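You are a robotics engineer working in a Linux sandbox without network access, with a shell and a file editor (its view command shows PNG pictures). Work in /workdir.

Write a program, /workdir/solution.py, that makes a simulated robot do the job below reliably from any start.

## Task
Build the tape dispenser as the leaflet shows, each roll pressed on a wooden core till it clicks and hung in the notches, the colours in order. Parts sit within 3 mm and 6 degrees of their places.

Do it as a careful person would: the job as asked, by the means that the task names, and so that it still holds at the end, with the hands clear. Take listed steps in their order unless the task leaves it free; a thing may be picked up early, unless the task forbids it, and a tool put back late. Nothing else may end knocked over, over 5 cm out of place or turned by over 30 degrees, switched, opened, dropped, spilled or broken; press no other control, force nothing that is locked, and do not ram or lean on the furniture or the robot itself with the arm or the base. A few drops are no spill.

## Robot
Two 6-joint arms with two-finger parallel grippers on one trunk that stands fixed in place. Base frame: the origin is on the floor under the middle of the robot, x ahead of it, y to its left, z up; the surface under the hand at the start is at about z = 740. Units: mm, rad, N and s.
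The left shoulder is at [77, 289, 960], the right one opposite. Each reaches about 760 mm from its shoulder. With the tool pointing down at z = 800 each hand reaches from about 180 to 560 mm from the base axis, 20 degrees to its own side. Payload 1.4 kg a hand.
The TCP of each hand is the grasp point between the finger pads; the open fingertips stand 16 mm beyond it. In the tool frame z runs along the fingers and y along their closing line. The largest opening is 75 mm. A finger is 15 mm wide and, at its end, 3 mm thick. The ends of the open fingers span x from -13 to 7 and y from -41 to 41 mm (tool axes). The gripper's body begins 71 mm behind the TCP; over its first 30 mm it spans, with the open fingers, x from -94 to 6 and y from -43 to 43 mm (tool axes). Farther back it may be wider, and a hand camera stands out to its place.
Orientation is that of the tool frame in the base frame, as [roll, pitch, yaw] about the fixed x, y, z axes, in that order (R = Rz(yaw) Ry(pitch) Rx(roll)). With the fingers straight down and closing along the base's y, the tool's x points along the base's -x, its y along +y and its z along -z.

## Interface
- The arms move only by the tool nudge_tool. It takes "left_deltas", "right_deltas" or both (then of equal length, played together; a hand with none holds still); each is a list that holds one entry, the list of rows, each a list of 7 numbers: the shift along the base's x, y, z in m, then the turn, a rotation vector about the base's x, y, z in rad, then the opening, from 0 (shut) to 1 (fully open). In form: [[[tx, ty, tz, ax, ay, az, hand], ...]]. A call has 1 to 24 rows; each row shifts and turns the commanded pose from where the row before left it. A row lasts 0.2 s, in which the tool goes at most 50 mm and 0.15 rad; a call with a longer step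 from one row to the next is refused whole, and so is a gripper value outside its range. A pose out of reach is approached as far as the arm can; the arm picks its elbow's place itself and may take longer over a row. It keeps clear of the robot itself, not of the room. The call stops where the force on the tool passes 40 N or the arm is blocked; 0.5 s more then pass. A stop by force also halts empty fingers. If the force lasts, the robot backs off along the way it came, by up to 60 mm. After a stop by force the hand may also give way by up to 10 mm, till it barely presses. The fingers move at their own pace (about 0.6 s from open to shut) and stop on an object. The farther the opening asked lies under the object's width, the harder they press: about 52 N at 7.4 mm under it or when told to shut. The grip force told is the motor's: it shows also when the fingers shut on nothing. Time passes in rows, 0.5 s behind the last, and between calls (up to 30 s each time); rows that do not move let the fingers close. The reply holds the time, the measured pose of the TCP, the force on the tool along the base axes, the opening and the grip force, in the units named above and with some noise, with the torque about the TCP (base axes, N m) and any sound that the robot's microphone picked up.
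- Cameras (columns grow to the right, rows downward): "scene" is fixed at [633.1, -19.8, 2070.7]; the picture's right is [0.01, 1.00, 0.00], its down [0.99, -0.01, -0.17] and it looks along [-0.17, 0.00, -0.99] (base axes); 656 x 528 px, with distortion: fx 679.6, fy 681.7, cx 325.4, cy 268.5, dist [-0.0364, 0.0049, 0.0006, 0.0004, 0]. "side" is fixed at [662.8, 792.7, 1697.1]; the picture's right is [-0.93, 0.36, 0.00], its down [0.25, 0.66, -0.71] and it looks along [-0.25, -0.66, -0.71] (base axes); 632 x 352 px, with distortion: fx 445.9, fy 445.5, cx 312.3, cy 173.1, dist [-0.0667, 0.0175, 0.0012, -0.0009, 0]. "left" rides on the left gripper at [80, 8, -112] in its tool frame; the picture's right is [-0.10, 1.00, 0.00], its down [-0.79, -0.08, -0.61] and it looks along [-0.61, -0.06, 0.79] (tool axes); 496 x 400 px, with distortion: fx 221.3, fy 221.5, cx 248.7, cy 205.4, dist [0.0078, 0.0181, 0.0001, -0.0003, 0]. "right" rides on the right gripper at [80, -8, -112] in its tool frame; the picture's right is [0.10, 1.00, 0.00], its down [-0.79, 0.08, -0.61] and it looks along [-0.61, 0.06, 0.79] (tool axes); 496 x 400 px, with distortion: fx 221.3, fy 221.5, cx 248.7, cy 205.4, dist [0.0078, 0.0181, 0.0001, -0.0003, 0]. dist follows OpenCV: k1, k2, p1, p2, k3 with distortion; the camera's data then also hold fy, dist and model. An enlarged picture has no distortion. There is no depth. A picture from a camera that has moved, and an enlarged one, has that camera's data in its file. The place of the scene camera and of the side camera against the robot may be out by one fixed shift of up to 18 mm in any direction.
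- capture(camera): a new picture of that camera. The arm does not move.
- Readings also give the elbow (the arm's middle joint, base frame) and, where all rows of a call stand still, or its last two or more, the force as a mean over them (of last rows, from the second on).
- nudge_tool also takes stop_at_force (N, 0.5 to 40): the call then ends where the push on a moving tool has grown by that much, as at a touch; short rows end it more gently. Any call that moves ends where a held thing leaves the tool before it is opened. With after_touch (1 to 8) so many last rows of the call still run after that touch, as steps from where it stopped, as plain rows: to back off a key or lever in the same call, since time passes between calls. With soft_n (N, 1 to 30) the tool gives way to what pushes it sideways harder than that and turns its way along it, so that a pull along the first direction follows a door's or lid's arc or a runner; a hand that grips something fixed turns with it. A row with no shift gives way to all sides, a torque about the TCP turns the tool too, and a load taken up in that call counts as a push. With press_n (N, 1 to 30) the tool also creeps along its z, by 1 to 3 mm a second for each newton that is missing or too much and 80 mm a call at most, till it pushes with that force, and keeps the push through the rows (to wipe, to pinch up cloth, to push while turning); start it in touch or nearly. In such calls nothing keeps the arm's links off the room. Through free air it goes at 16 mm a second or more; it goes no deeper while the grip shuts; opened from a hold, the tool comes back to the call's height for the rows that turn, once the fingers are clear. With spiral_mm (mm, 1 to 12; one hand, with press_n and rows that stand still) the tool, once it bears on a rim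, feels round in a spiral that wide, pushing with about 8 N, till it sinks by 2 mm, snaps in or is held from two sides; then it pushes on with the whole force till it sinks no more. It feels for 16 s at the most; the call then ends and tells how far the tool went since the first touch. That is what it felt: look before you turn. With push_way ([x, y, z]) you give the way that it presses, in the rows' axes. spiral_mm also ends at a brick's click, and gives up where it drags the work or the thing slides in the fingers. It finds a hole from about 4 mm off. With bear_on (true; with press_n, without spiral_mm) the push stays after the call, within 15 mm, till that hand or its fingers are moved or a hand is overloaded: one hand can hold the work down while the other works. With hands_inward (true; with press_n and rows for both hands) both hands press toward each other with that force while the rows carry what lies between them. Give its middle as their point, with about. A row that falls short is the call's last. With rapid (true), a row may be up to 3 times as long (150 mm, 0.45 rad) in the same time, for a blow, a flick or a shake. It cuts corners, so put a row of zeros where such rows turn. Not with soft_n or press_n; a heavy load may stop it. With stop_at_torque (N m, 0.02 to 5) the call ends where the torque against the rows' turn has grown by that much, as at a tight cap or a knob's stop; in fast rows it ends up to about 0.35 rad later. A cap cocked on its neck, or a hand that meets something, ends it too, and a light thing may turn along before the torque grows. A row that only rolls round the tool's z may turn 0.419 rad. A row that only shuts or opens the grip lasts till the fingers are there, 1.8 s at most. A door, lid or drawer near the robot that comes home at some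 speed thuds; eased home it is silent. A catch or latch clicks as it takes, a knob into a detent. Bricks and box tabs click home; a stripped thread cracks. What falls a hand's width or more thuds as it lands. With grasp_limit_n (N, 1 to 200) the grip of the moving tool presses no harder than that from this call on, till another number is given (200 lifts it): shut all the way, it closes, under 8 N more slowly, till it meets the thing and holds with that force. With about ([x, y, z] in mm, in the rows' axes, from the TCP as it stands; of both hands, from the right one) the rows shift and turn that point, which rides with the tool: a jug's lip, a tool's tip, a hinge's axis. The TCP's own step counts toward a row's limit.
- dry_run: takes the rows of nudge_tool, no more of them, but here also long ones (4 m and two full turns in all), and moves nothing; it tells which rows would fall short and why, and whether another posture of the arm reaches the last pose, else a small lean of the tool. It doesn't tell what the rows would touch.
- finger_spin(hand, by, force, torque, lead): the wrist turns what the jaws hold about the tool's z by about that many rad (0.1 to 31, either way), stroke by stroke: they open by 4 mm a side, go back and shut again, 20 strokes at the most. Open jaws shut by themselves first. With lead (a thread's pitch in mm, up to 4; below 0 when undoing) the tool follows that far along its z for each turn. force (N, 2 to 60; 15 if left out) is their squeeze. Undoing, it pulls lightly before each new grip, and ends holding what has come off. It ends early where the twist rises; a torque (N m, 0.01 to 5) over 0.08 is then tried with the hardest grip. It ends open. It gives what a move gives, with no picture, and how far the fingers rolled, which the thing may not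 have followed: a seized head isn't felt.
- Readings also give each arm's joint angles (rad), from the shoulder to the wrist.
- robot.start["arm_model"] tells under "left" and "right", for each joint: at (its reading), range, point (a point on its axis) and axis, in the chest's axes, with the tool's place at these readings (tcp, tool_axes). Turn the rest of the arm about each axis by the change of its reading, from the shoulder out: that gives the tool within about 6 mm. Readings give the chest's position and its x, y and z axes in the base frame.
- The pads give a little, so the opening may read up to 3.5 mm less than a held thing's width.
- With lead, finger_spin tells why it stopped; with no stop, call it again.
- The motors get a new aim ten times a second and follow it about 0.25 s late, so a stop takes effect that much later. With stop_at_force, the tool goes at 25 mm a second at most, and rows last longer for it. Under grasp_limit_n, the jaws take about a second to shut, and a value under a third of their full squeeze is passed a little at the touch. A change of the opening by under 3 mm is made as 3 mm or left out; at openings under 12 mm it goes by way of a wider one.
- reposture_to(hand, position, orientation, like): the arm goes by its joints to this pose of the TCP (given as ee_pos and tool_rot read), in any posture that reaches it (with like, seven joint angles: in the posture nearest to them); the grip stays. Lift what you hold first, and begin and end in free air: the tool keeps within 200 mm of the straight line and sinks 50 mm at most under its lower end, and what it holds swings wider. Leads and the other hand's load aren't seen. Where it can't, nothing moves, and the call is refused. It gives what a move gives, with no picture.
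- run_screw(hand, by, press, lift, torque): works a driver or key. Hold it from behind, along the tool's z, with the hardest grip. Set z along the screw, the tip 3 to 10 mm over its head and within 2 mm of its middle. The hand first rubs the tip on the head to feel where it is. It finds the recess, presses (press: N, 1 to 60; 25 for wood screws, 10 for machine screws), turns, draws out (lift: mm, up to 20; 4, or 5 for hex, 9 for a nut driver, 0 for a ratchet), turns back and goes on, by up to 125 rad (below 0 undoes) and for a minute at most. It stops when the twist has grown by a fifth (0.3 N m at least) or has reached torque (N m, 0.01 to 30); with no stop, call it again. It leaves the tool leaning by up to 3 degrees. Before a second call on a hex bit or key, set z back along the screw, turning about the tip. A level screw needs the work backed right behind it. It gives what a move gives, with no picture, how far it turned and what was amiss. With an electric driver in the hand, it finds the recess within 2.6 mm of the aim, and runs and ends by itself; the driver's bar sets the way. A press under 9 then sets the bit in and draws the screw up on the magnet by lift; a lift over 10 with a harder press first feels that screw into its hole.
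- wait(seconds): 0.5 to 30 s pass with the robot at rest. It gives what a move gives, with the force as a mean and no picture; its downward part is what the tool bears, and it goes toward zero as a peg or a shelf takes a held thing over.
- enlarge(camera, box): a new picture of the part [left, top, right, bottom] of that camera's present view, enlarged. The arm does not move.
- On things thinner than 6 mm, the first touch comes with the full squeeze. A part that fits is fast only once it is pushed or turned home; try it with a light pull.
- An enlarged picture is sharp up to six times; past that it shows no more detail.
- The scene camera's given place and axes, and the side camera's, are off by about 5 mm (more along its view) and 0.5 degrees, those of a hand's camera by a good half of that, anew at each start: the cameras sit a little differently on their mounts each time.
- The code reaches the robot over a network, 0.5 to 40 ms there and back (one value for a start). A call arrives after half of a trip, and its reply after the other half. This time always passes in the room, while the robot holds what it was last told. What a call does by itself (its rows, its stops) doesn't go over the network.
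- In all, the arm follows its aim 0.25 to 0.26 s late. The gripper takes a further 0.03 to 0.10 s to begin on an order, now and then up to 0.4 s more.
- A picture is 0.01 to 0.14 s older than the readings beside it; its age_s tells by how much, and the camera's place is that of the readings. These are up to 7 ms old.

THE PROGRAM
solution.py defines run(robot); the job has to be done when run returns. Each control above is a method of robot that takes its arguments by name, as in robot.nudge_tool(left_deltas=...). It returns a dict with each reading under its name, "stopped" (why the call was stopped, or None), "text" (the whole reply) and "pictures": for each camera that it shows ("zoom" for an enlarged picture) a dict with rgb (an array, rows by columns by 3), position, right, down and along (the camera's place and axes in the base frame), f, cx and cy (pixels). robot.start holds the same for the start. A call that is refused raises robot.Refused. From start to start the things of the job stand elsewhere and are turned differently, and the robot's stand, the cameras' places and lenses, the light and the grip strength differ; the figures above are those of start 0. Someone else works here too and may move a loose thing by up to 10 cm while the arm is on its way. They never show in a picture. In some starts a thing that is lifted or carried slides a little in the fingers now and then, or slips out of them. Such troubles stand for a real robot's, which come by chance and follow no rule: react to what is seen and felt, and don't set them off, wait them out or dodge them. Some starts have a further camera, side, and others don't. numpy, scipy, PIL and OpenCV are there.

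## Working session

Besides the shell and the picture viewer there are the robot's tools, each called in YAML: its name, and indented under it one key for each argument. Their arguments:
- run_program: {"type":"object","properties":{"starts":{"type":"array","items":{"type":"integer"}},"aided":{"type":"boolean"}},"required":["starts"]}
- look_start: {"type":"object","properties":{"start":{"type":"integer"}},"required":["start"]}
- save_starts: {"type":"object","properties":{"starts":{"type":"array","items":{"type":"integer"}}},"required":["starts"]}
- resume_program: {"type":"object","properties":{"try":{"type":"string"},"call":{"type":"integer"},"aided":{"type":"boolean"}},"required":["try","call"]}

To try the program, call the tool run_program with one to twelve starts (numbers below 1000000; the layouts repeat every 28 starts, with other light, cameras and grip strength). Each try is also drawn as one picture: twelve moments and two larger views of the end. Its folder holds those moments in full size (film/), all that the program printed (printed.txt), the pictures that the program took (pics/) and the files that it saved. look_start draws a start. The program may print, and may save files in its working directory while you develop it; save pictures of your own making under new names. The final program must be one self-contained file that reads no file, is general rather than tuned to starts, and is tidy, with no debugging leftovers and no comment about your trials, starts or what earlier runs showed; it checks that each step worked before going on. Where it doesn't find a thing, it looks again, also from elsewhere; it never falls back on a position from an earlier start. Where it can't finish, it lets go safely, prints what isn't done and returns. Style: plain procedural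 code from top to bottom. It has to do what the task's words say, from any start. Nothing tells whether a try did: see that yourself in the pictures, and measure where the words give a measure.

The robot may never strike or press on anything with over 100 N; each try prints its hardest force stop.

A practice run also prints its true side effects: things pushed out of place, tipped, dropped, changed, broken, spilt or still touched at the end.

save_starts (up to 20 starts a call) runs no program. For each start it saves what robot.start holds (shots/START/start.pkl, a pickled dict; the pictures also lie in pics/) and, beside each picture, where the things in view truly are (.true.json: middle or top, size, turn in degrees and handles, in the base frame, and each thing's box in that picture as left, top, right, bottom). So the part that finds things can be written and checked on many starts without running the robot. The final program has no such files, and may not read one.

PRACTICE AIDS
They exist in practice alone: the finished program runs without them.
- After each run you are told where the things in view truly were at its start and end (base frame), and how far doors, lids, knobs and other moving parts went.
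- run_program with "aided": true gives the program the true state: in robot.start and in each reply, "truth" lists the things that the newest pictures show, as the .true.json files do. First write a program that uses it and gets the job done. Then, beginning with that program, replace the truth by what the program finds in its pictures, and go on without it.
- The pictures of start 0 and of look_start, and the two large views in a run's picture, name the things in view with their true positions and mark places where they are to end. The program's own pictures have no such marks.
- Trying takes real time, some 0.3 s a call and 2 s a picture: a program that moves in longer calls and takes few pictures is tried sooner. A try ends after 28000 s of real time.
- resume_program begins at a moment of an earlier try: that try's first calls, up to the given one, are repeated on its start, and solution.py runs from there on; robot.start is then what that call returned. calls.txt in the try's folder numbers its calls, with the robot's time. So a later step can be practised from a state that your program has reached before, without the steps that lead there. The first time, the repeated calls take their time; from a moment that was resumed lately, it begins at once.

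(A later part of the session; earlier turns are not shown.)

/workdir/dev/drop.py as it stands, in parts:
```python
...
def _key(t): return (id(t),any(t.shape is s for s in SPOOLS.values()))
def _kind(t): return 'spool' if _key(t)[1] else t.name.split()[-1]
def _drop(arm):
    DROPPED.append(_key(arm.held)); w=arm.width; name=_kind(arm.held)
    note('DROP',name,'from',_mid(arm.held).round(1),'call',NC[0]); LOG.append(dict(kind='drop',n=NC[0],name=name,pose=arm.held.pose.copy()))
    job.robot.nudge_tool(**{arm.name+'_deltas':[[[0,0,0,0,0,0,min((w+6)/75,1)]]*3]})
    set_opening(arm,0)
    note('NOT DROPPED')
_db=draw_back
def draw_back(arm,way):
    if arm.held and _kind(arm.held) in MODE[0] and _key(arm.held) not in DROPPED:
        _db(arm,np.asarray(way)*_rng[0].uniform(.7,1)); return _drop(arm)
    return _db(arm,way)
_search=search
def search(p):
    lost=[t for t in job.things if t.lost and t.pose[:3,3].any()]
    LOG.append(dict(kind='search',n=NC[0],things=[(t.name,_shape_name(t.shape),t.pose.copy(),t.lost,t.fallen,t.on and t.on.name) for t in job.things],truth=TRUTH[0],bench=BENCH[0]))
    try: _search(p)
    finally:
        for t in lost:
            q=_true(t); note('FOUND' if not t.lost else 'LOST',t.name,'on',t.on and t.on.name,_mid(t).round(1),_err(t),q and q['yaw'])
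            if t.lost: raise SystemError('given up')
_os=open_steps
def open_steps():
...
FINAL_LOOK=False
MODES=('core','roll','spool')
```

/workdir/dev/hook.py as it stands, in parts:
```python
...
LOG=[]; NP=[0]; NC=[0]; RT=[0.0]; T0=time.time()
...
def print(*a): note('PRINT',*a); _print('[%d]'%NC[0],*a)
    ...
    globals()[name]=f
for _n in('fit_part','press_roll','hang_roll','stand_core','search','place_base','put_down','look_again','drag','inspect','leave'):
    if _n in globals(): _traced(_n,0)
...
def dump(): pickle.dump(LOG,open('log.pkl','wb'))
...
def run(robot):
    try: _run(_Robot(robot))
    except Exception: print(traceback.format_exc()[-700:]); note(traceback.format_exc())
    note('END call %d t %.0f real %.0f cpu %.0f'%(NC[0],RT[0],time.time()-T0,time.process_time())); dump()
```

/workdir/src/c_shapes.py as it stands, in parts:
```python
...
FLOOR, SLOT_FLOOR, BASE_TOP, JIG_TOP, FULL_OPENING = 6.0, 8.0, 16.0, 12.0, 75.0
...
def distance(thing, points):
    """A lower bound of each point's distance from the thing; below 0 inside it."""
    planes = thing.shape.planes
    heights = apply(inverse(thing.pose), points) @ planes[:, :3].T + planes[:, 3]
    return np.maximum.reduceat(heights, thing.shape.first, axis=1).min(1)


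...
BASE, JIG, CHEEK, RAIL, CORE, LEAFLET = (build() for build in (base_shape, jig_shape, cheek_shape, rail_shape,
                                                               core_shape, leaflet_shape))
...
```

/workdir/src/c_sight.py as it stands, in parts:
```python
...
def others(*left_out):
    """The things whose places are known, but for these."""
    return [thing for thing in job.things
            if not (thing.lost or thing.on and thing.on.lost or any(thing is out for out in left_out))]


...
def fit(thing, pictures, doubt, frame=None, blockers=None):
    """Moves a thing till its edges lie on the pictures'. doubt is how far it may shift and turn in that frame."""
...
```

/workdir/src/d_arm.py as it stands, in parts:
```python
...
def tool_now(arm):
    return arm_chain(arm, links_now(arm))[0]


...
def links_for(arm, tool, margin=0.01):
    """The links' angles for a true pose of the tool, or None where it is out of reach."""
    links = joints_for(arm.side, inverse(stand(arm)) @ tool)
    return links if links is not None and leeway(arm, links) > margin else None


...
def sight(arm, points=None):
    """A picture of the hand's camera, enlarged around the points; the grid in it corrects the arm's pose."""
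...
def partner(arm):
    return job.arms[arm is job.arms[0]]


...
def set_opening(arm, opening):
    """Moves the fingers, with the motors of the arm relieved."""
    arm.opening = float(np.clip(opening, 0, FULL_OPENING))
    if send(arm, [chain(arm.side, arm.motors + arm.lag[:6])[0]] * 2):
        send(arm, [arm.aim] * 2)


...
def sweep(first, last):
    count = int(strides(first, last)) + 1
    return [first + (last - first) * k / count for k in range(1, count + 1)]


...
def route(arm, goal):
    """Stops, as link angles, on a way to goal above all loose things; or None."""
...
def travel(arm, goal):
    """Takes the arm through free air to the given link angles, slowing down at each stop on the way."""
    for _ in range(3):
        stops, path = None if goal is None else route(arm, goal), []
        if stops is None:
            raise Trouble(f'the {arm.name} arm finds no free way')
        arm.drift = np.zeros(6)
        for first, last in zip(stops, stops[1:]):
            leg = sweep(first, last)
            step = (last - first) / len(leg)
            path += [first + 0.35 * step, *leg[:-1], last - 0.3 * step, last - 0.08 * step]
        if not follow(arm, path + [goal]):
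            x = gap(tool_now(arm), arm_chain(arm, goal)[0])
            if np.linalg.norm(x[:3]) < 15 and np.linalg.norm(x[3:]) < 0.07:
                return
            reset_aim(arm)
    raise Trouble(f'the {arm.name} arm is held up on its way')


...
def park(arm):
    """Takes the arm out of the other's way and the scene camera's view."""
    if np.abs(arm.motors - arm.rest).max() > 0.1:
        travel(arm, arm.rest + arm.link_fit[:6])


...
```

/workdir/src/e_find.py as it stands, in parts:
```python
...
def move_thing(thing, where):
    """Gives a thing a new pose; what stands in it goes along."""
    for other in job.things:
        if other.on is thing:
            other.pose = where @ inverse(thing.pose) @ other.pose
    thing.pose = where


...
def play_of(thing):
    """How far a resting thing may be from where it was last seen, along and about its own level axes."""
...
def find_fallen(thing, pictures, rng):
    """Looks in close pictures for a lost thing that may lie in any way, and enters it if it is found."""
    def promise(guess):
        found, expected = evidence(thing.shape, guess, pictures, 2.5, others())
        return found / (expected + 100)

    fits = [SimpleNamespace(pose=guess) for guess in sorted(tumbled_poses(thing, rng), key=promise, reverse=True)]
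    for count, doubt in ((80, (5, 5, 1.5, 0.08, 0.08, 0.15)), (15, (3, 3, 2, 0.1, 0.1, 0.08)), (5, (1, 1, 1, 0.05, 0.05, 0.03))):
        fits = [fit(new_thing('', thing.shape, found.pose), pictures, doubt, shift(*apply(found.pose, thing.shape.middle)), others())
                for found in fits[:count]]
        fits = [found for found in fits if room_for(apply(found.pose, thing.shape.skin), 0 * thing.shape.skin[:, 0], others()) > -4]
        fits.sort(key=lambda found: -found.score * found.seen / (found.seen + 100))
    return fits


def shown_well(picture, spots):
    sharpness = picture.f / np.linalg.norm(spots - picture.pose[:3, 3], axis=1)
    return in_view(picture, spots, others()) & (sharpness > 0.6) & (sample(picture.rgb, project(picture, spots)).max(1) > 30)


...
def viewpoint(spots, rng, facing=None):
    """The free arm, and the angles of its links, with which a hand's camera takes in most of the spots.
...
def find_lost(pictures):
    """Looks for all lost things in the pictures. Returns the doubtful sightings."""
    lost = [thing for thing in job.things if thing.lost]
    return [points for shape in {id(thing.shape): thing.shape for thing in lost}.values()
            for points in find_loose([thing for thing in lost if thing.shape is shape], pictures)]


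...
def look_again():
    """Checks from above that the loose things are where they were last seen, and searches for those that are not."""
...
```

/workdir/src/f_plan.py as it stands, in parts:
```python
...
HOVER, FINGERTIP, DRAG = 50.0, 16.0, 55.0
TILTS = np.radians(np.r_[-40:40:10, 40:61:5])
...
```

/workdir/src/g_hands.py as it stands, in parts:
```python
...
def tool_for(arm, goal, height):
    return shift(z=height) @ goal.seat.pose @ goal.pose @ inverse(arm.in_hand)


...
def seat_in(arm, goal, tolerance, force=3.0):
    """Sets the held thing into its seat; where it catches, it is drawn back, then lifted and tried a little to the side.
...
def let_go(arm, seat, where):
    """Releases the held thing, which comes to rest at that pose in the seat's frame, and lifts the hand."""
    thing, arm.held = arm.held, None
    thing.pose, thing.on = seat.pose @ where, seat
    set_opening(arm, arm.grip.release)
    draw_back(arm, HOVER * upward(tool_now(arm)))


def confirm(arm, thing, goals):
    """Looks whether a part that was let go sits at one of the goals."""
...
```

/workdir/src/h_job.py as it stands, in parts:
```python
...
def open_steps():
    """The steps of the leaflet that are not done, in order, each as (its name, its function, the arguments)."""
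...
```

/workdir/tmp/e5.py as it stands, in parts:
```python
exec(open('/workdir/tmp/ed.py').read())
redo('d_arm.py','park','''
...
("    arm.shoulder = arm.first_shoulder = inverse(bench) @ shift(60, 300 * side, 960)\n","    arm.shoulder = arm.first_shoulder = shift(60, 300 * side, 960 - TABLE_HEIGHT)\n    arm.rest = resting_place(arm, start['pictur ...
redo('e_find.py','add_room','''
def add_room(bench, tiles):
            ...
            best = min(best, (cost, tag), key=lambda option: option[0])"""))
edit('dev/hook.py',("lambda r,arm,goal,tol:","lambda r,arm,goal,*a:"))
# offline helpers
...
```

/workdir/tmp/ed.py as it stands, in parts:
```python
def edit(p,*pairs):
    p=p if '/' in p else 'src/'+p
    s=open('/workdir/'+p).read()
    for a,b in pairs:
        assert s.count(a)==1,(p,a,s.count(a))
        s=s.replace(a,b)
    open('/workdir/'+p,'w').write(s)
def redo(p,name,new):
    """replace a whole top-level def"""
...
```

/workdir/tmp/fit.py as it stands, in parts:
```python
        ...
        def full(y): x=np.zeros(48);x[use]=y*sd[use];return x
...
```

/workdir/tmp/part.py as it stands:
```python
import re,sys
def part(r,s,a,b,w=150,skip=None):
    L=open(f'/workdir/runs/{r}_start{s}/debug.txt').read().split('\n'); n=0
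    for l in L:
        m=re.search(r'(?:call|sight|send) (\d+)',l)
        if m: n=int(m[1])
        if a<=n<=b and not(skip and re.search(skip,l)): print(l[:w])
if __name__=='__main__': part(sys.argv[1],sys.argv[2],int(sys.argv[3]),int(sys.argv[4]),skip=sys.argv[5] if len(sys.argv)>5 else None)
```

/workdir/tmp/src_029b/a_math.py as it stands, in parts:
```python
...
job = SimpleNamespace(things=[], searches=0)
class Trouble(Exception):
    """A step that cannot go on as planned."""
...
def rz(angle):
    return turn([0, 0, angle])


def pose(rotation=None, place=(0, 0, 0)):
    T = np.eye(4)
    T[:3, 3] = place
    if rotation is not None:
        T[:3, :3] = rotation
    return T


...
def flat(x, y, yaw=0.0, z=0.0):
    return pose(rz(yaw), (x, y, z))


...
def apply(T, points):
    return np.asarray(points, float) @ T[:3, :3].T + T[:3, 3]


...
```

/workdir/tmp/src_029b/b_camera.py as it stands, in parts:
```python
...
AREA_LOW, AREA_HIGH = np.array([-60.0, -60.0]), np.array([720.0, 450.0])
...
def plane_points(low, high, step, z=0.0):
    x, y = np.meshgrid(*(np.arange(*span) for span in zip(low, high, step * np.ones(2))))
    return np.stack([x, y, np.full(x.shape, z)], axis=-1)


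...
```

```bash
cd /workdir && cat src/c_sight.py; cat tmp/ed.py; cat tmp/fall.py tmp/fall2.py
```

```text
# ---------------------------------------------------------------- finding parts in pictures

# Each colour as log(red / green) and log(blue / green), with how far each may stray.
COLOURS = {'mat': (-0.45, -0.08, 0.2, 0.12), 'wood': (0.13, -0.22, 0.08, 0.13), 'timber': (0.25, -0.4, 0.2, 0.3),
           'core': (0.3, -0.43, 0.09, 0.13), 'red': (0.85, -0.03, 0.25, 0.15), 'yellow': (0.12, -0.75, 0.1, 0.22),
           'green': (-0.42, -0.31, 0.15, 0.08), 'blue': (-0.37, 0.46, 0.22, 0.2)}
ON_TABLE = np.array([1, 1, 0.05, 0.0005, 0.0005, 0.01])
EDGE_DOUBT = 0.3  # by how many mm blur may make a whole outline look smaller or larger


def others(*left_out):
    """The things whose places are known, but for these."""
    return [thing for thing in job.things
            if not (thing.lost or thing.on and thing.on.lost or any(thing is out for out in left_out))]


def in_view(picture, points, blockers):
    """Which of the points the picture shows."""
    eye = picture.pose[:3, 3]
    shown = in_frame(picture, project(picture, points), 4) & ((points - eye) @ picture.pose[:3, 2] > 20)
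    for thing in blockers + picture.hand:
        ways, centre = points[shown] - eye, apply(thing.pose, thing.shape.middle) - eye
        near = np.linalg.norm(np.cross(ways, centre), axis=1) < thing.shape.radius * np.linalg.norm(ways, axis=1)
        index = np.nonzero(shown)[0][near]
        if len(index):
            shown[index] = ~hides(thing, points[index], eye)
    return shown


def edge_samples(picture, shape, where, blockers):
    """The visible samples of a shape's edges: places, pixels, inward normals in the picture, tones, weights."""
    rows = shape.edges if abs(where[2, 0]) < 0.6 else shape.edges_lying
    view = apply(inverse(where), picture.pose[:3, 3]) - rows[:, :3]
    view /= np.linalg.norm(view, axis=1, keepdims=True)
    first, second = rows[:, 9:12], rows[:, 12:15]
    facing = (first * view).sum(1) * (second * view).sum(1) < 0.02 * np.minimum((first * second).sum(1), 0)
    rows, view = rows[facing], view[facing]
    shown = in_view(picture, apply(where, rows[:, :3]), blockers + [new_thing('', shape, where)])
    rows, view = rows[shown], view[shown]
    points = apply(where, rows[:, :3])
    pixels = project(picture, points)
    along, inward = (project(picture, points + 0.01 * rows[:, k:k + 3] @ where[:3, :3].T) - pixels for k in (3, 6))
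    normals = along[:, ::-1] * (-1, 1) / (np.linalg.norm(along, axis=1, keepdims=True) + 1e-9)
    normals *= np.sign((normals * inward).sum(1, keepdims=True))
    return SimpleNamespace(points=points, pixels=pixels, normals=normals, tones=rows[:, 15:],
                           weights=np.linalg.norm(np.cross(rows[:, 3:6], view), axis=1),
                           scale=picture.f / ((points - picture.pose[:3, 3]) @ picture.pose[:3, 2]))


def edge_responses(picture, samples, reach):
    """How strongly the picture changes in the expected way, at each pixel's step along the samples' normals."""
    steps = np.arange(-reach - 1, reach + 2)
    places = samples.pixels[:, None] + steps[:, None] * samples.normals[:, None]
    beside = 1.3 * samples.normals[:, None, ::-1] * (-1, 1)
    profile = sum(sample(picture.rgb, places + k * beside) for k in (-1, 0, 1)) / 3
    change = (profile[:, 2:] - profile[:, :-2]) / 2 / (gaussian_filter1d(profile, 4, axis=1)[:, 1:-1] + 12)
    response = np.where(samples.tones.any(1)[:, None], (change * samples.tones[:, None]).sum(2),
                        0.5 * np.linalg.norm(change, axis=2))
    return gaussian_filter1d(response, 0.6, axis=1)


def saturate(response):
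    return np.maximum(response, 0) / (np.abs(response) + 0.03)


def evidence(shape, where, pictures, slack=0.6, blockers=()):
    """The strength of the edges found within slack (mm) of the shape's, and the most that it could be."""
    found = expected = 0.0
    for picture in pictures:
        samples = edge_samples(picture, shape, where, list(blockers))
        if len(samples.points):
            near = np.abs(np.arange(-12, 13)) <= np.maximum(slack * samples.scale, 1)[:, None]
            weights = samples.weights * np.minimum(samples.scale, 1.5) ** 2
            found += weights @ (saturate(edge_responses(picture, samples, 12)) * near).max(1)
            expected += weights.sum()
    return found, expected


def fit(thing, pictures, doubt, frame=None, blockers=None):
    """Moves a thing till its edges lie on the pictures'. doubt is how far it may shift and turn in that frame."""
    first, blockers = thing.pose, others(thing) if blockers is None else blockers
    frame = first if frame is None else frame
    x, rng, doubt = np.zeros(6), np.random.default_rng(0), np.asarray(doubt, float)

    def moved(x):
        return frame @ twist(np.eye(4), x) @ inverse(frame) @ first

    def measure(scatter):
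        for picture in pictures:
            samples = edge_samples(picture, thing.shape, moved(x), blockers)
            if len(samples.points) > 3:
                J = np.stack([((project(picture, apply(moved(x + 1e-3 * step) @ inverse(moved(x)), samples.points))
                                - samples.pixels) * samples.normals).sum(1) * 1e3 for step in np.eye(6)], axis=1)
                spread = np.median(np.linalg.norm(J * scatter, axis=1))
                yield samples, J, spread, edge_responses(picture, samples, int(min(3 * spread + 4, 70)))

    width = np.linalg.norm(doubt * np.r_[1, 1, 1, np.full(3, thing.shape.radius / 2)])
    for share in (1, 0.4, 0.16, 0.06):
        if share * width > 0.7:
            tries = np.r_[np.zeros((1, 6)), rng.normal(size=(1200, 6)) * doubt * share]
            score, total = np.zeros(len(tries)), 1.0
            for samples, J, spread, response in measure(doubt * share):
                table = maximum_filter1d(saturate(response), 1 + 2 * int(0.15 * spread + 0.7), axis=1)
                table = gaussian_filter1d(table, 0.1 * spread + 0.5, axis=1)
                steps = np.clip(np.rint(tries @ J.T) + table.shape[1] // 2, 0, table.shape[1] - 1).astype(int)
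                weights = samples.weights * np.minimum(samples.scale, 1.5) ** 2
                score, total = score + table[np.arange(len(J)), steps] @ weights, total + weights.sum()
            x = x + tries[np.argmax(score / total - 0.006 * (((x + tries) / doubt) ** 2).sum(1))]
    shrink, prior = 0.0, np.r_[doubt, EDGE_DOUBT] ** -2.0
    for window in (2.5, 1.5, 1.0):
        H, pull = np.diag(prior), -prior * np.r_[x, shrink]
        for samples, J, _, response in measure(np.zeros(6)):
            steps, rows, J = np.arange(-3, 4) - shrink * samples.scale[:, None], np.arange(len(J)), np.c_[J, samples.scale]
            peaks = (response[:, 1:-1] >= response[:, :-2]) & (response[:, 1:-1] >= response[:, 2:])
            merit = saturate(response[:, 1:-1]) ** 2 * peaks / (1 + (steps / window) ** 2)
            before, top, after = (response[rows, merit.argmax(1) + k] for k in range(3))
            error = steps[rows, merit.argmax(1)] + (after - before) / np.maximum(2 * (2 * top - before - after), 1e-6)
            weight = 0.25 * samples.weights * (merit.max(1) > 0) * saturate(top) ** 2
            weight /= (1 + (error / window) ** 2) ** 2 * (0.4 ** 2 + (0.25 * samples.scale) ** 2)
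            H, pull = H + J.T * weight @ J, pull + J.T @ (weight * error)
        step = np.linalg.solve(H, pull)
        x, shrink = x + step[:6], shrink + step[6]
    found, expected = evidence(thing.shape, moved(x), pictures, blockers=blockers)
    return SimpleNamespace(pose=moved(x), score=found / (expected + 10), seen=expected, x=x,
                           doubt=np.sqrt(np.diag(np.linalg.inv(H)))[:6], shrink=shrink)


def colour_match(picture, pixels, colour):
    """How well the picture has that colour at these pixels, from 0 to 1."""
    if picture.chroma is None:
        light = np.log(cv2.GaussianBlur(picture.rgb, (0, 0), 1) + 4)
        picture.chroma = light[..., ::2] - light[..., 1:2]
        on_mat = picture.chroma[mat_mask(picture) > 0]
        if len(on_mat) > 5000:
            picture.chroma -= np.clip(np.median(on_mat, axis=0) - COLOURS['mat'][:2], -0.1, 0.1)
    return np.exp(-0.5 * (((sample(picture.chroma, pixels) - COLOURS[colour][:2]) / COLOURS[colour][2:]) ** 2).sum(-1))


def candidates(shape, pictures, yaws):
    """Yields the level poses at which the pictures show the shape's colours, the best first, each with its match."""
    level, step = next(iter(shape.spots.values()))[0, 2], 3.0
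    points = plane_points(AREA_LOW, AREA_HIGH, step, level)
    maps, total = dict.fromkeys(shape.spots, 0.0), 0.15
    tall = [thing for thing in others() if thing.shape.radius > 45 and apply(thing.pose, thing.shape.corners)[:, 2].max() > 25]
    for picture in pictures:
        pixels = project(picture, points)
        shown = in_view(picture, points.reshape(-1, 3), tall).reshape(points.shape[:2])
        sharpness = picture.f * picture.pose[2, 3] / ((points - picture.pose[:3, 3]) ** 2).sum(2)
        weight = shown * np.minimum(sharpness, 1) ** 2 * (sample(picture.rgb, pixels).max(2) > 30)
        total = total + weight
        for colour in maps:
            maps[colour] = maps[colour] + weight * colour_match(picture, pixels, colour)
    half, scores = int(shape.radius / step) + 8, []
    for yaw in yaws:
        scores.append(0)
        for colour, spots in shape.spots.items():
            kernel = np.zeros((2 * half + 1, 2 * half + 1), np.float32)
            np.add.at(kernel, tuple(np.rint((spots @ rz(yaw).T)[:, 1::-1].T / step).astype(int) + half), 1 / len(spots))
            scores[-1] += cv2.filter2D((maps[colour] / total).astype(np.float32), -1, kernel,
                                       borderType=cv2.BORDER_CONSTANT) / len(maps)
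    match, turned = np.max(scores, axis=0), np.argmax(scores, axis=0)
    best = match - 0.6 * cv2.blur(match, (25, 25))
    while best.max() > 0.1:
        at = np.unravel_index(np.argmax(best), best.shape)
        yield flat(*points[at][:2], yaws[turned[at]]), match[at]
        best[np.linalg.norm(points - points[at], axis=2) < 24] = 0


def edit(p,*pairs):
    p=p if '/' in p else 'src/'+p
    s=open('/workdir/'+p).read()
    for a,b in pairs:
        assert s.count(a)==1,(p,a,s.count(a))
        s=s.replace(a,b)
    open('/workdir/'+p,'w').write(s)
def redo(p,name,new):
    """replace a whole top-level def"""
    import re
    p=p if '/' in p else 'src/'+p
    s=open('/workdir/'+p).read()
    m=re.search(r'^def %s\(.*?(?=^\S|\Z)'%name,s,re.S|re.M); assert m,name
    s=s[:m.start()]+(new.strip('\n')+'\n\n\n' if new.strip() else '')+s[m.end():]
    open('/workdir/'+p,'w').write(s)
exec(open('/workdir/tmp/lib.py').read())
add_grips()
def case(run,s,k=-1):
    L=load_log(run,s); d=[e for e in L if e['kind']=='drop'][k]; se=[e for e in L if e['kind']=='search' and e['n']>d['n']][0]
    job.arms=[]; job.things=[]
    for n,sh,p,lost,fallen,on in se['things']:
        if sh: job.things.append(new_thing(n,eval(sh),p)); job.things[-1].lost=lost; job.things[-1].fallen=fallen
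    th=[t for t in job.things if t.fallen][0]
    S=[e for e in L if e['kind']=='sight' and e['pic'].n>d['n']][:30]
    mid=apply(th.pose,th.shape.middle); best=None
    for e in S:
        for q in (e['truth']['things'] if isinstance(e['truth'],dict) else e['truth']):
            if th.name.replace(' roll',' tape') in q['name']:
                c=apply(inverse(e['bench']),q['centre'])
                if all(np.linalg.norm(apply(t.pose,t.shape.middle)-c)>4 for t in others() if t.shape is th.shape) and (best is None or np.linalg.norm((c-mid)[:2])<np.linalg.norm((best[0]-mid)[:2])): best=(c,q.get('tilt'))
    return th,[e['pic'] for e in S],best
CASES=[('032',228),('032',232),('032',235)]+[('033',s) for s in range(237,243)]
if __name__=='__main__':
  for c in CASES:
    th,P,tr=case(*c); mid=apply(th.pose,th.shape.middle); spots=plane_points(mid[:2]-40,mid[:2]+41,20,15).reshape(-1,3)
    print(c,th.name,mid,tr,[round(float(shown_well(p,spots).mean()),1) for p in P[:16]])
__name__='x'; exec(open('/workdir/tmp/fall.py').read())
ims=[]
for c in [CASES[int(i)] for i in sys.argv[1:]]:
    th,P,tr=case(*c); mid=apply(th.pose,th.shape.middle); spots=plane_points(mid[:2]-40,mid[:2]+41,20,15).reshape(-1,3)
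    P=[p for p in P if shown_well(p,spots).mean()>.6][:3]; t=time.time()
    F=find_fallen(th,P,np.random.default_rng(0)); print(c,len(P),tr,'%.0f s'%(time.time()-t))
    for f in F[:5:2]: print('   %.2f/%d'%(f.score,f.seen),apply(f.pose,th.shape.middle)-tr[0],'tilt %.0f'%np.degrees(np.arccos(f.pose[2,2])),is_free(th.shape,f.pose))
    t=new_thing('',th.shape,F[0].pose); ims.append(overlay(P[0],[t],2,t,others()))
mont(ims,'tmp/a.png' if sys.argv[1]=='0' else 'tmp/b.png',3,400,list(range(len(ims))))
```

```bash
cd /workdir && cat > tmp/kept.py <<'E'
import re,glob,sys,collections,numpy as np
D=collections.defaultdict(list)
for f in sorted(glob.glob('runs/03[01]_*/debug.txt')):
    L=open(f).read().split('\n'); ctx=''; first=False
    for i,l in enumerate(L):
        if re.match(r'  \w',l): ctx=l.split()[0]; first=True
        if l.startswith('      hold') and ctx=='line_up' and first:
            first=False
            m=re.match(r'\s+fit (.*?) (\d\.\d+)/(\d+)',L[i-2]); m2=re.match(r'\s+fit (.*?) (\d\.\d+)/(\d+)',L[i-1])
            if m and m2: D[m.group(1).split()[-1]].append((float(m.group(2)),float(m2.group(2)),int(m.group(3))))
for k,v in D.items():
    v=np.array(v); print(k,len(v),'kept pct',np.percentile(v[:,0],[0,2,5,10,25,50,90]).round(2),'seen',np.percentile(v[:,2],[0,10,50]))
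E
python tmp/kept.py; python tmp/part.py 032 235 0 2000 'send|sight|glide' | grep -n -i -E "hold|DROP|PRINT|line_up|bear_down|confirm" | sed -n 1,60p | cut -c1-170
```

```text
cheek 125 kept pct [0.45 0.49 0.53 0.55 0.61 0.66 0.76] seen [105. 150. 224.]
rail 20 kept pct [0.72 0.73 0.74 0.75 0.75 0.77 0.81] seen [ 92.  100.6 115. ]
roll 156 kept pct [0.35 0.44 0.51 0.56 0.63 0.68 0.79] seen [ 67.   80.  149.5]
core 70 kept pct [0.46 0.48 0.51 0.53 0.6  0.67 0.76] seen [ 67.   95.9 106. ]
1:cwd /workdir/runs/032_start235 ['.link', 'solution.py', 'debug.txt', 'printed.txt', 'pics']
11:DROP cheek from [181.4 179.1  58.6] call 70
12:NOT DROPPED
15:      hold [-1.0 -0.0 -0.6 | 0.0 -0.1 -0.0] ERR [-14.9    0.25 -19.32] tilt 1/1.3 
17:  line_up left False  (call 73, t 200, real 373)
20:      hold [-1.0 0.0 -0.6 | 0.0 -0.1 0.0] ERR [-15.13   0.51 -19.52] tilt 1/0.0 
24:      hold [-1.0 0.0 -0.6 | -0.0 -0.1 -0.0] ERR [-16.35   0.25 -17.06] tilt 5/0.9 
27:  line_up left True  (call 82, t 214, real 388)
30:      hold [-1.0 -0.0 -0.6 | -0.0 -0.1 0.0] ERR [-16.65   0.62 -16.56] tilt 7/0.3 
39:      hold [12.6 -0.0 9.6 | -0.0 -3.8 0.0] ERR [-4.27  0.49 -6.3 ] tilt 11/0.0 
43:      hold [12.6 -0.0 9.6 | -0.0 -3.8 0.0] ERR [-3.83 -0.08 -5.6 ] tilt 11/0.2 
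46:  bear_down left 3.0  (call 96, t 242, real 415)
48:  bear_down left 3.0  (call 97, t 246, real 419)
50:  line_up left False  (call 99, t 250, real 423)
53:      hold [12.6 -0.0 9.6 | -0.0 -3.8 0.0] ERR [-3.69 -0.09 -5.6 ] tilt 11/0.2 
57:      hold [12.6 0.0 9.6 | -0.0 -3.8 0.0] ERR [-3.68  0.6  -6.04] tilt 11/0.2 
61:      hold [12.6 0.0 9.6 | -0.0 -3.8 0.0] ERR [-3.96 -0.13 -5.42] tilt 11/0.1 
64:  bear_down left 3.0  (call 106, t 257, real 430)
66:  bear_down left 3.0  (call 107, t 260, real 433)
68:  line_up left False  (call 109, t 265, real 437)
71:      hold [12.6 -0.0 9.6 | -0.0 -3.8 0.0] ERR [-3.68  0.56 -6.41] tilt 11/0.1 
75:      hold [12.6 -0.0 9.6 | -0.0 -3.8 0.0] ERR [-3.75 -0.14 -5.56] tilt 11/0.2 
78:PRINT mishap: the cheek does not go into the base
82:  line_up left False  (call 124, t 280, real 457)
85:      hold [12.6 -0.0 9.6 | -0.0 -3.8 0.0] ERR [-3.8   0.29 -6.  ] tilt 12/1.1 
89:      hold [12.6 -0.0 9.6 | -0.0 -3.8 0.0] ERR [-4.15  0.06 -6.11] tilt 12/0.4 
93:      hold [12.6 -0.0 9.6 | -0.0 -3.8 0.0] ERR [-4.08  0.11 -6.31] tilt 11/0.6 
97:      hold [12.6 -0.0 9.6 | -0.0 -3.8 0.0] ERR [-3.77  0.59 -6.22] tilt 10/0.9 
101:      hold [12.6 -0.0 9.6 | -0.0 -3.8 0.0] ERR [-3.91 -0.02 -5.99] tilt 10/1.1 
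105:      hold [12.6 0.0 9.6 | -0.0 -3.8 0.0] ERR [-3.73  0.68 -5.75] tilt 10/1.2 
109:      hold [12.6 -0.0 9.6 | 0.0 -3.8 0.0] ERR [-3.88  0.62 -5.67] tilt 9/1.2 
113:      hold [12.6 -0.0 9.6 | -0.0 -3.8 0.0] ERR [-4.04  0.47 -5.49] tilt 9/1.0 
116:  bear_down left 3.0  (call 163, t 331, real 511)
118:  bear_down left 3.0  (call 164, t 334, real 514)
120:  line_up left True  (call 166, t 339, real 518)
123:      hold [12.6 -0.0 9.6 | 0.0 -3.8 0.0] ERR [-3.82  0.55 -5.7 ] tilt 11/0.5 
132:      hold [14.5 -0.0 18.2 | 0.0 6.0 -0.0] ERR [-0.19  0.02  1.18] tilt 1/1.1 
136:      hold [14.5 0.0 18.2 | 0.0 6.0 -0.0] ERR [-1.4   0.33  2.82] tilt 7/1.2 
140:      hold [14.5 -0.0 18.2 | 0.0 6.0 -0.0] ERR [-1.5   0.44  2.94] tilt 7/1.2 
144:      hold [14.5 -0.0 18.2 | 0.0 6.0 -0.0] ERR [-1.1   0.82  2.69] tilt 7/0.9 
148:      hold [14.5 0.0 18.2 | 0.0 6.0 -0.0] ERR [-1.24  0.33  2.82] tilt 7/0.9 
152:      hold [14.5 -0.0 18.2 | 0.0 6.0 -0.0] ERR [-1.45  0.64  2.87] tilt 7/1.0 SUSPECT
156:      hold [14.5 -0.0 18.2 | 0.0 6.0 -0.0] ERR [-1.24  0.08  3.04] tilt 6/0.6 SUSPECT
159:  bear_down left 3.0  (call 265, t 460, real 641)
162:  confirm left cheek  (call 268, t 467, real 645)
169:DROP cheek from [145.1 179.5  75.6] call 283
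170:PRINT mishap: the cheek is not in the left hand
180:      hold [0.0 -0.2 -0.5 | 0.0 -0.4 -0.0] ERR [ 0.81 -0.29  0.98] tilt 0/0.4 
182:  line_up left False  (call 311, t 521, real 697)
185:      hold [0.0 0.0 -0.5 | 0.0 -0.4 0.0] ERR [ 0.47 -0.16  0.99] tilt 1/0.5 
189:      hold [0.0 0.0 -0.5 | -0.0 -0.4 -0.0] ERR [0.19 0.49 1.31] tilt 1/0.9 
193:      hold [0.0 0.0 -0.5 | -0.0 -0.4 0.0] ERR [ 0.17 -0.27  0.76] tilt 1/0.4 
196:  bear_down left 3.0  (call 319, t 533, real 714)
199:  confirm left cheek  (call 322, t 539, real 722)
206:DROP cheek from [107.8 179.2  65. ] call 337
207:PRINT mishap: the cheek is not in the left hand
217:      hold [-0.3 -0.2 -2.0 | 0.0 -0.0 -0.1] ERR [ 0.37  0.84 -0.21] tilt 1/0.8 
219:  line_up left False  (call 358, t 589, real 777)
222:      hold [-0.3 0.0 -2.0 | 0.0 -0.0 0.0] ERR [ 1.36 -0.09  0.2 ] tilt 0/0.1 
226:      hold [-0.3 0.0 -2.0 | 0.0 -0.0 0.0] ERR [0.18 0.16 0.47] tilt 1/0.5 
```

```bash
cd /workdir && python tmp/part.py 032 235 255 345 'send' | cut -c1-170 | head -60
```

```text
  bear_down left 3.0  (call 265, t 460, real 641)
   -> [-0.2 -1.2 2.5 | -0.5 -0.0 0.1] F [-5.  3. 12.]
  let_go left base  (call 266, t 463, real 643)
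  confirm left cheek  (call 268, t 467, real 645)
    sight 269 left n=928 jump [-0.0 0.6 1.1 | 0.2 0.0 0.0] tcp [364.1 103.6 117.3] w 19.7
      fit base 0.83/405 [0.9 2.6 -0.0 | 0.0 -0.0 0.5] +- [0.1 0.3 0.1] ERR [-0.06 -0.36 -0.51] tilt 0/0.1
      fit cheek 0.72/281 [-0.9 -1.0 -0.1 | 0.0 1.3 0.0] +- [0.2 0.4 0.2] ERR [-2.07  6.65 -5.5 ] tilt 6/1.2
fit_part cheek  (call 269, t 467, real 646)
  pick cheek left  (call 269, t 467, real 646)
    sight 272 left n=444 jump [0.2 0.1 -0.2 | -0.0 -0.0 -0.0] tcp [147.4 179.3  87.9] w 23.7
      fit cheek 0.71/278 [-0.4 0.1 0.0 | 0.0 0.1 -0.3] +- [0.4 0.4 0.2] ERR [-0.8  -0.03  0.02] tilt 0/0.1
      glide 10 q3 0.90 miss [2.5 -3.9 -7.3 | -1.2 -0.7 0.2]
    sight 275 left n=480 jump [-0.4 -0.2 -0.4 | -0.0 0.0 0.0] tcp [147.6 176.   70.3] w 23.7
      fit cheek 0.72/266 [-0.1 -0.1 -0.0 | 0.0 0.2 0.1] +- [0.3 0.6 0.2] ERR [-0.84 -0.12  0.01] tilt 0/0.3
      glide 5 q3 0.93 miss [3.6 -5.5 -7.8 | -1.3 -0.9 0.1]
      glide 28 q3 0.96 miss [3.2 -4.4 -7.9 | -0.8 -0.6 0.1]
DROP cheek from [145.1 179.5  75.6] call 283
PRINT mishap: the cheek is not in the left hand
look_again   (call 285, t 488, real 664)
search   (call 293, t 495, real 674)
FOUND cheek on rack [145.2 179.5  32.3] ERR [-0.31 -0.07 -0.24] tilt 0/0.0 -135.0
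fit_part cheek  (call 293, t 495, real 675)
  pick cheek left  (call 293, t 495, real 675)
    sight 297 left n=452 jump [0.4 0.7 1.0 | 0.1 -0.0 -0.1] tcp [144.7 178.7  96.9] w 24.0
      fit cheek 0.73/236 [0.2 -0.0 0.0 | 0.0 -0.2 -0.0] +- [0.3 0.4 0.2] ERR [-0.23 -0.09 -0.23] tilt 0/0.2
      glide 19 q3 0.91 miss [3.7 -5.1 -9.7 | -1.4 -0.9 0.1]
    sight 300 left n=501 jump [-0.2 -0.8 -1.3 | -0.1 0.0 0.0] tcp [148.6 173.4  66.7] w 24.0
      fit cheek 0.70/240 [-0.1 0.1 0.0 | 0.0 -0.0 0.1] +- [0.4 0.6 0.2] ERR [-0.33  0.05 -0.21] tilt 0/0.2
      glide 3 q3 0.92 miss [2.2 -4.2 -6.3 | -0.8 -0.4 -0.0]
      glide 8 q3 0.90 miss [0.3 -1.5 -4.2 | -0.5 -0.2 0.0]
      glide 22 q3 0.93 miss [2.5 -2.6 -4.8 | -0.9 -0.4 -0.2]
      glide 2 q3 0.93 miss [2.0 -1.9 -3.2 | -0.7 -0.3 -0.1]
    sight 311 left n=341 jump [0.4 0.1 0.4 | 0.0 -0.0 -0.0] tcp [143.5 180.7  95.4] w 9.1
      fit cheek 0.79/227 [0.2 -0.2 0.0 | 0.0 -0.4 -0.0] +- [0.4 0.1 0.7] ERR [ 0.81 -0.29  0.98] tilt 0/0.4
      fit cheek 0.78/226 [1.0 -0.0 -2.5 | 0.0 1.7 -0.0] +- [0.4 0.1 0.7] ERR [ 1.98 -0.17 -1.84] tilt 0/1.9
      hold [0.0 -0.2 -0.5 | 0.0 -0.4 -0.0] ERR [ 0.81 -0.29  0.98] tilt 0/0.4 
   -> tilt 44 w 9.1 in-hand [0.0 -0.2 -0.5 | 0.0 -0.4 -0.0]
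  line_up left False  (call 311, t 521, real 697)
    sight 313 left n=699 jump [0.2 0.1 0.2 | 0.0 0.0 -0.1] tcp [337.1 104.8  96.7] w 9.1
      fit cheek 0.75/236 [0.2 -0.2 -0.4 | 0.0 -0.1 -0.1] +- [0.4 0.1 0.7] ERR [ 0.69 -0.39  0.57] tilt 1/0.5
      fit cheek 0.75/241 [-0.1 -0.2 0.5 | 0.0 -0.9 -0.1] +- [0.4 0.1 0.8] ERR [ 0.25 -0.41  1.66] tilt 1/0.4
      hold [0.0 0.0 -0.5 | 0.0 -0.4 0.0] ERR [ 0.47 -0.16  0.99] tilt 1/0.5 
      fit base 0.85/410 [0.0 -0.0 -0.0 | 0.0 -0.0 -0.0] +- [0.1 0.2 0.1] ERR [-0.01 -0.39 -0.52] tilt 0/0.1
      glide 30 q3 1.98 miss [1.5 -2.8 -4.2 | -0.8 -0.2 -0.2]
    sight 315 left n=558 jump [0.2 0.0 -0.4 | -0.0 0.0 -0.0] tcp [337.8 103.7  62.6] w 9.1
      fit cheek 0.73/236 [0.1 -0.2 -0.1 | 0.0 -0.4 -0.1] +- [0.4 0.1 0.7] ERR [0.25 0.26 1.3 ] tilt 1/0.5
      fit cheek 0.68/228 [0.6 -0.2 -1.5 | 0.0 0.7 -0.0] +- [0.4 0.1 0.7] ERR [ 0.91  0.31 -0.35] tilt 1/1.6
      hold [0.0 0.0 -0.5 | -0.0 -0.4 -0.0] ERR [0.19 0.49 1.31] tilt 1/0.9 
      fit base 0.83/504 [0.0 0.7 0.0 | 0.0 0.0 -0.1] +- [0.1 0.2 0.1] ERR [-0.12  0.31 -0.5 ] tilt 0/0.1
    sight 319 left n=555 jump [0.1 0.2 0.2 | 0.0 0.0 0.0] tcp [336.5 106.9  58. ] w 9.1
      fit cheek 0.73/236 [0.2 -0.2 0.2 | 0.0 -0.6 -0.1] +- [0.4 0.1 0.7] ERR [ 0.27 -0.49  1.07] tilt 1/0.2
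      fit cheek 0.73/236 [0.1 -0.2 0.4 | 0.0 -0.8 -0.1] +- [0.5 0.1 0.9] ERR [ 0.1  -0.49  1.26] tilt 1/0.4
      hold [0.0 0.0 -0.5 | -0.0 -0.4 0.0] ERR [ 0.17 -0.27  0.76] tilt 1/0.4 
      fit base 0.84/492 [0.0 0.0 0.0 | 0.0 0.0 0.0] +- [0.1 0.2 0.1] ERR [-0.09  0.35 -0.5 ] tilt 0/0.1
   -> [0.4 -0.5 10.8 | -0.4 -0.0 -0.1]
  bear_down left 3.0  (call 319, t 533, real 714)
   -> [0.3 0.8 -0.3 | 0.4 0.0 -0.1] F [-1.  0.  5.]
  let_go left base  (call 320, t 536, real 719)
  confirm left cheek  (call 322, t 539, real 722)
    sight 323 left n=661 jump [-0.5 -0.2 0.2 | 0.0 -0.0 0.1] tcp [335.8 107.   96.9] w 20.2
```

```bash
cd /workdir && cat > tmp/e1.py <<'E'
exec(open('/workdir/tmp/ed.py').read())
edit('e_find.py',
("""        fits.sort(key=lambda found: -found.score * found.seen / (found.seen + 100))
    return fits
""","""        fits.sort(key=lambda found: -found.score * found.seen / (found.seen + 100))
    if fits and fits[0].score > 0.67:
        end_for_end = thing.shape is RAIL and fits[0].pose[:3, 0] @ thing.pose[:3, 0] < 0
        thing.pose = fits[0].pose @ flat(0, 0, np.pi * end_for_end)
        thing.lost, thing.fallen, thing.on = False, False, None
"""))
redo('e_find.py','search','''
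def look_closely(spots, rng, facing=None):
    """Brings a free hand's camera to a good view of the spots. Returns that arm, or None."""
    arm, links = viewpoint(spots, rng, facing)
    if arm and not partner(arm).held:
        park(partner(arm))
    if not arm or route(arm, links) is None:
        return None
    set_opening(arm, FULL_OPENING)
    travel(arm, links)
    return arm


def search_near(thing, rng):
    """Looks from several sides for a lost thing near where it was last seen. Returns the pictures."""
    middle, pictures = apply(thing.pose, thing.shape.middle)[:2], []
    spots = plane_points(middle - 25 - thing.shape.radius, middle + 30 + thing.shape.radius, 20, 20).reshape(-1, 3)
    for facing in (None, *rz(rng.uniform(0, np.pi))[:2] * 0.6 + (0, 0, 0.8)):
        if thing.lost and (arm := look_closely(spots, rng, facing)):
            pictures.append(sight(arm, spots))
            find_lost(pictures)
    if thing.lost and pictures:
        find_fallen(thing, pictures, rng)
    return pictures


def search(pictures):
    """Finds the lost things in the pictures; else the hands look where they were, at doubtful sightings and where little is shown."""
    pictures, examined = list(pictures), [np.full(3, np.inf)]
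    find_lost(pictures)
    for thing in job.things:
        if thing.lost and thing.pose[:3, 3].any():
            pictures += search_near(thing, job.rng)
    spots = plane_points(AREA_LOW + 30, AREA_HIGH - 20, 20, 5).reshape(-1, 3)
    spots = spots[np.min([distance(thing, spots) for thing in others()], axis=0) > 12]
    looks = sum(shown_well(picture, spots) * 1.0 for picture in pictures)
    for _ in range(10):
        doubtful = [points for points in find_lost(pictures) if np.linalg.norm(examined - points.mean(0), axis=1).min() > 20]
        if not any(thing.lost for thing in job.things):
            return
        for points in doubtful[:1] + [None] * 2:
            dark = (looks <= np.percentile(looks, 12)) & (points is None)
            if arm := look_closely(spots[dark] if points is None else points, job.rng):
                pictures.append(sight(arm, points))
                looks = looks + shown_well(pictures[-1], spots)
            looks = looks + 0.3 * dark
        examined += [points.mean(0) for points in doubtful[:1]]
    raise Trouble('not found: ' + ', '.join(thing.name for thing in job.things if thing.lost))
''')
E
grep -n "searches\|^job\b\|job = " src/*.py; grep -n "spots" src/c_shapes.py | cut -c1-200
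```

```text
src/a_math.py:16:job = SimpleNamespace(things=[], searches=0)
src/e_find.py:213:    rng, pictures, examined = np.random.default_rng(job.searches), list(pictures), [np.full(3, np.inf)]
src/e_find.py:214:    job.searches += 1
src/e_find.py:238:    """Checks from above that the loose things are where they were last seen, and searches for those that are not."""
src/g_hands.py:51:    job.searches += 1
src/g_hands.py:52:    looker, links = viewpoint(apply(thing.pose, thing.shape.skin), np.random.default_rng(job.searches), tool[:3, 1])
71:def make_shape(pieces, edges=(), **spots):
72:    """A union of convex pieces, with the edges that show in pictures and level spots of a known colour."""
77:                            pieces=pieces, corners=corners, middle=middle, spots=spots, edges=None,
```

```bash
cd /workdir && python - <<'E'
s=open('tmp/e1.py').read()
s=s.replace('''        thing.pose = fits[0].pose @ flat(0, 0, np.pi * end_for_end)''','''        move_thing(thing, fits[0].pose @ flat(0, 0, np.pi * end_for_end))''')
s=s.replace('''    for facing in (None, *rz(rng.uniform(0, np.pi))[:2] * 0.6 + (0, 0, 0.8)):
        if thing.lost and (arm := look_closely(spots, rng, facing)):''','''    for _ in range(3):
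        if thing.lost and (arm := look_closely(spots)):''')
s=s.replace('def look_closely(spots, rng, facing=None)','def look_closely(spots, facing=None)').replace('viewpoint(spots, rng, facing)','viewpoint(spots, facing)')
s=s.replace('def search_near(thing, rng)','def search_near(thing)').replace('find_fallen(thing, pictures, rng)','find_fallen(thing, pictures)').replace('search_near(thing, job.rng)','search_near(thing)').replace('else points, job.rng)','else points)')
s+='''
edit('a_math.py',('searches=0','rng=np.random.default_rng(0)'))
edit('e_find.py',('def find_fallen(thing, pictures, rng):','def find_fallen(thing, pictures):'),('tumbled_poses(thing, rng), key','tumbled_poses(thing), key'),
 ('def tumbled_poses(thing, rng, count=4000):','def tumbled_poses(thing, count=4000):'),
 ('    shape, middle = thing.shape, apply(thing.pose, thing.shape.middle)[:2]\\n','    shape, middle, rng = thing.shape, apply(thing.pose, thing.shape.middle)[:2], job.rng\\n'),
 ('def looking_poses(arm, spots, rng, level_too):','def looking_poses(arm, spots, level_too):'),
 (\'\'\'or also across at them."""\\n\'\'\',\'\'\'or also across at them."""\\n    rng = job.rng\\n\'\'\'),
 ('def viewpoint(spots, rng, facing=None):','def viewpoint(spots, facing=None):'),('looking_poses(arm, spots, rng, facing is not None)','looking_poses(arm, spots, facing is not None)'),
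 ("""        if thing.shape.grips and thing.shape.spots and thing.on is not job.base:
            found = fit(thing, tiles, play_of(thing))
            thing.lost = found.score < 0.45 and found.seen""","""        if thing.shape.grips:
            found = fit(thing, tiles, play_of(thing))
            needed = 0.45 if thing.shape.spots and thing.on is not job.base else 0.25
            thing.lost = found.score < needed and found.seen"""))
edit('g_hands.py',("""    job.searches += 1
    looker, links = viewpoint(apply(thing.pose, thing.shape.skin), np.random.default_rng(job.searches), tool[:3, 1])
    if not looker or route(looker, links) is None:
        return
    set_opening(arm, 0)
    set_opening(looker, FULL_OPENING)
    travel(looker, links)
""","""    set_opening(arm, 0)
    looker = look_closely(apply(thing.pose, thing.shape.skin), tool[:3, 1])
    if not looker:
        return
"""),
("""    It aims short: an arm that bears on an edge slips outward, and a hand that leans far over judges its load too near.
""","""    It aims short: an arm that bears on an edge slips outward, and a hand that leans far over judges its load too near.
    Returns whether it went in at once.
"""),
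("""            if height < home:
                return
""","""            if height < home:
                return not attempt
"""),
(\'\'\'    """Sets a thing into the best of these slots or holes."""\'\'\',\'\'\'    """Sets a thing into the best of these slots or holes; one that caught on its way in gets a second look, from the side."""\'\'\'),
("""    seat_in(arm, goal, (0.6, 0.8, 0.011) if len(thing.shape.turns) == 1 else (0.6, 0.6, 1))
    let_go(arm, goal.seat, goal.pose)
    confirm(arm, thing, goals)
""","""    smoothly = seat_in(arm, goal, (0.6, 0.8, 0.011) if len(thing.shape.turns) == 1 else (0.6, 0.6, 1))
    let_go(arm, goal.seat, goal.pose)
    confirm(arm, thing, goals)
    if not smoothly and (looker := look_closely(apply(thing.pose, thing.shape.skin), tool_now(arm)[:3, 1])):
        confirm(looker, thing, goals)
"""))
edit('f_plan.py',('for tilt in TILTS[1:8:2]]','for tilt in TILTS[1::2]]'))
edit('h_job.py',("""            if mishaps:
                look_again()
""","""            if mishaps or not open_steps():
                look_again()
"""),
(\'\'\'After a mishap it takes stock again, and after two it takes a fresh grip.\'\'\',\'\'\'It takes stock at the end and after a mishap; after two it takes a fresh grip.\'\'\'))
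'''
open('tmp/e1.py','w').write(s)
E
python tmp/e1.py && grep -n "make_shape(" src/c_shapes.py | cut -c1-220; sed -n '/^def search_near/,/^def find_everything/p' src/e_find.py
```

```text
71:def make_shape(pieces, edges=(), **spots):
117:    return make_shape([block((-75, 75), (-50.5, 50.5), (0, SLOT_FLOOR)), *ribs, *bars], [edges[edges[:, 1] > -42.4], stripe],
124:    return make_shape([block((-62, 62), (-60, 60), (0, JIG_TOP))], edges,
136:    shape = make_shape(cheek_pieces(), [outline(piece, BROWN, 2.5) for piece in cheek_pieces()] + tops)
147:    return make_shape([tray] + cheeks, edges + [outline(piece, BROWN, 8) for piece in cheeks],
155:    return make_shape([tray] + rail * loaded, [rim(rectangle(79, -11.9, 11.9, JIG_TOP), BRIGHT), outline(tray, WARM, 5)],
164:    return make_shape(pieces, [outline(piece, ANY, 2.5) for piece in pieces])
174:    return make_shape(core_pieces(), [outline(flange, WARM, 4), outline(body, WARM, 3), circle(3.4, 28, PALE)],
182:    return make_shape([tape, *core], edges + [outline(piece, ANY, 4) for piece in core[1:2]],
188:    return make_shape([np.r_[front, block((-210, 210), (0.1, 190), (0, 1))]], [rim(front, PALE, 8)])
201:    return make_shape([slab((16, 0, -20)), slab((-20, -40)), slab((-40, -70))])
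208:    return make_shape([*fingers[0], *fingers[1], apply(lean, PALM.pieces[0])],
236:PALM = make_shape([block((-100, 6), (-43, 43), (-100, -66)), block((-100, -11), (-33, 33), (-215, -100))])
237:EYE_MOUNT = make_shape([block((-11, 112), (-22, 22), (-150, -108))])
238:LIMB, WRIST = make_shape([drum(45, -45, 300, 10)]), make_shape([drum(36, -36, 102, 10)])
239:TRUNK = make_shape([block((-75, 165), (-430, 430), (800, 875)), drum(30, 800, 1800, 8)]
def search_near(thing):
    """Looks from several sides for a lost thing near where it was last seen. Returns the pictures."""
    middle, pictures = apply(thing.pose, thing.shape.middle)[:2], []
    spots = plane_points(middle - 25 - thing.shape.radius, middle + 30 + thing.shape.radius, 20, 20).reshape(-1, 3)
    for _ in range(3):
        if thing.lost and (arm := look_closely(spots)):
            pictures.append(sight(arm, spots))
            find_lost(pictures)
    if thing.lost and pictures:
        find_fallen(thing, pictures)
    return pictures


def search(pictures):
    """Finds the lost things in the pictures; else the hands look where they were, at doubtful sightings and where little is shown."""
    pictures, examined = list(pictures), [np.full(3, np.inf)]
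    find_lost(pictures)
    for thing in job.things:
        if thing.lost and thing.pose[:3, 3].any():
            pictures += search_near(thing)
    spots = plane_points(AREA_LOW + 30, AREA_HIGH - 20, 20, 5).reshape(-1, 3)
    spots = spots[np.min([distance(thing, spots) for thing in others()], axis=0) > 12]
    looks = sum(shown_well(picture, spots) * 1.0 for picture in pictures)
    for _ in range(10):
        doubtful = [points for points in find_lost(pictures) if np.linalg.norm(examined - points.mean(0), axis=1).min() > 20]
        if not any(thing.lost for thing in job.things):
            return
        for points in doubtful[:1] + [None] * 2:
            dark = (looks <= np.percentile(looks, 12)) & (points is None)
            if arm := look_closely(spots[dark] if points is None else points):
                pictures.append(sight(arm, points))
                looks = looks + shown_well(pictures[-1], spots)
            looks = looks + 0.3 * dark
        examined += [points.mean(0) for points in doubtful[:1]]
    raise Trouble('not found: ' + ', '.join(thing.name for thing in job.things if thing.lost))


def look_again():
    """Checks from above that the loose things are where they were last seen, and searches for those that are not."""
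    tiles = look_from_above()
    for thing in others(*(arm.held for arm in job.arms)):
        if thing.shape.grips:
            found = fit(thing, tiles, play_of(thing))
            needed = 0.45 if thing.shape.spots and thing.on is not job.base else 0.25
            thing.lost = found.score < needed and found.seen > 0.6 * evidence(thing.shape, thing.pose, tiles)[1] + 30
    search(tiles)


def find_everything(start):
```

```bash
cd /workdir && python - <<'E'
exec(open('/workdir/tmp/ed.py').read())
edit('e_find.py',("""        if thing.shape.grips:
            found = fit(thing, tiles, play_of(thing))""","""        if thing.shape.grips and not (thing.on and thing.on.lost):
            found = fit(thing, tiles, play_of(thing))"""))
s=open('dev/drop.py').read()
s=s.replace("""_db=draw_back
def draw_back(arm,way):
    if arm.held and _kind(arm.held) in MODE[0] and _key(arm.held) not in DROPPED:
        _db(arm,np.asarray(way)*_rng[0].uniform(.7,1)); return _drop(arm)
    return _db(arm,way)
""","""_db=draw_back
def _due(arm): return arm.held and _kind(arm.held) in MODE[0] and _key(arm.held) not in DROPPED and len(DROPPED)<MAXDROPS
def draw_back(arm,way):
    if WHERE=='lift' and _due(arm):
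        _db(arm,np.asarray(way)*_rng[0].uniform(.7,1)); return _drop(arm)
    return _db(arm,way)
_bo=bring_over
def bring_over(arm,goal):
    if WHERE=='carry' and _due(arm):
        if _kind(arm.held)=='cheek' and _rng[0].uniform()<.4: DROPPED.append(_key(arm.held)); DROPPED.append(None); DROPPED.pop(); return _bo(arm,goal)
        links=links_for(arm,tool_for(arm,goal,max(HOVER,goal.entry+20)),-.02); park(partner(arm)); st=route(arm,links)
        path=[l for a,b in zip(st,st[1:]) for l in sweep(a,b)]
        travel(arm,path[int(len(path)*_rng[0].uniform(.35,1))]); return _drop(arm)
    return _bo(arm,goal)
""").replace("len(DROPPED)<MAXDROPS","len([e for e in LOG if e['kind']=='drop'])<MAXDROPS").replace("; DROPPED.append(None); DROPPED.pop()","")
s=s.replace("MODES=('core','roll','spool')","MODES=('cheek','rail'); WHERE='carry'; MAXDROPS=3")
s=s.replace("            if t.lost: raise SystemError('given up')","            if t.lost: dump(); raise SystemError('given up')")
open('dev/drop.py','w').write(s)
s=open('dev/hook.py').read()
s=s.replace("print(traceback.format_exc()[-700:])","print(traceback.format_exc()[-(60 if 'given up' in traceback.format_exc() else 700):])")
s=s.replace("'drag','inspect','leave')","'drag','inspect','leave','search_near','find_fallen','put_away','lay_down')")
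open('dev/hook.py','w').write(s)
E
./mk.sh dev/hook.py dev/drop.py
```

```text
(no output)
```

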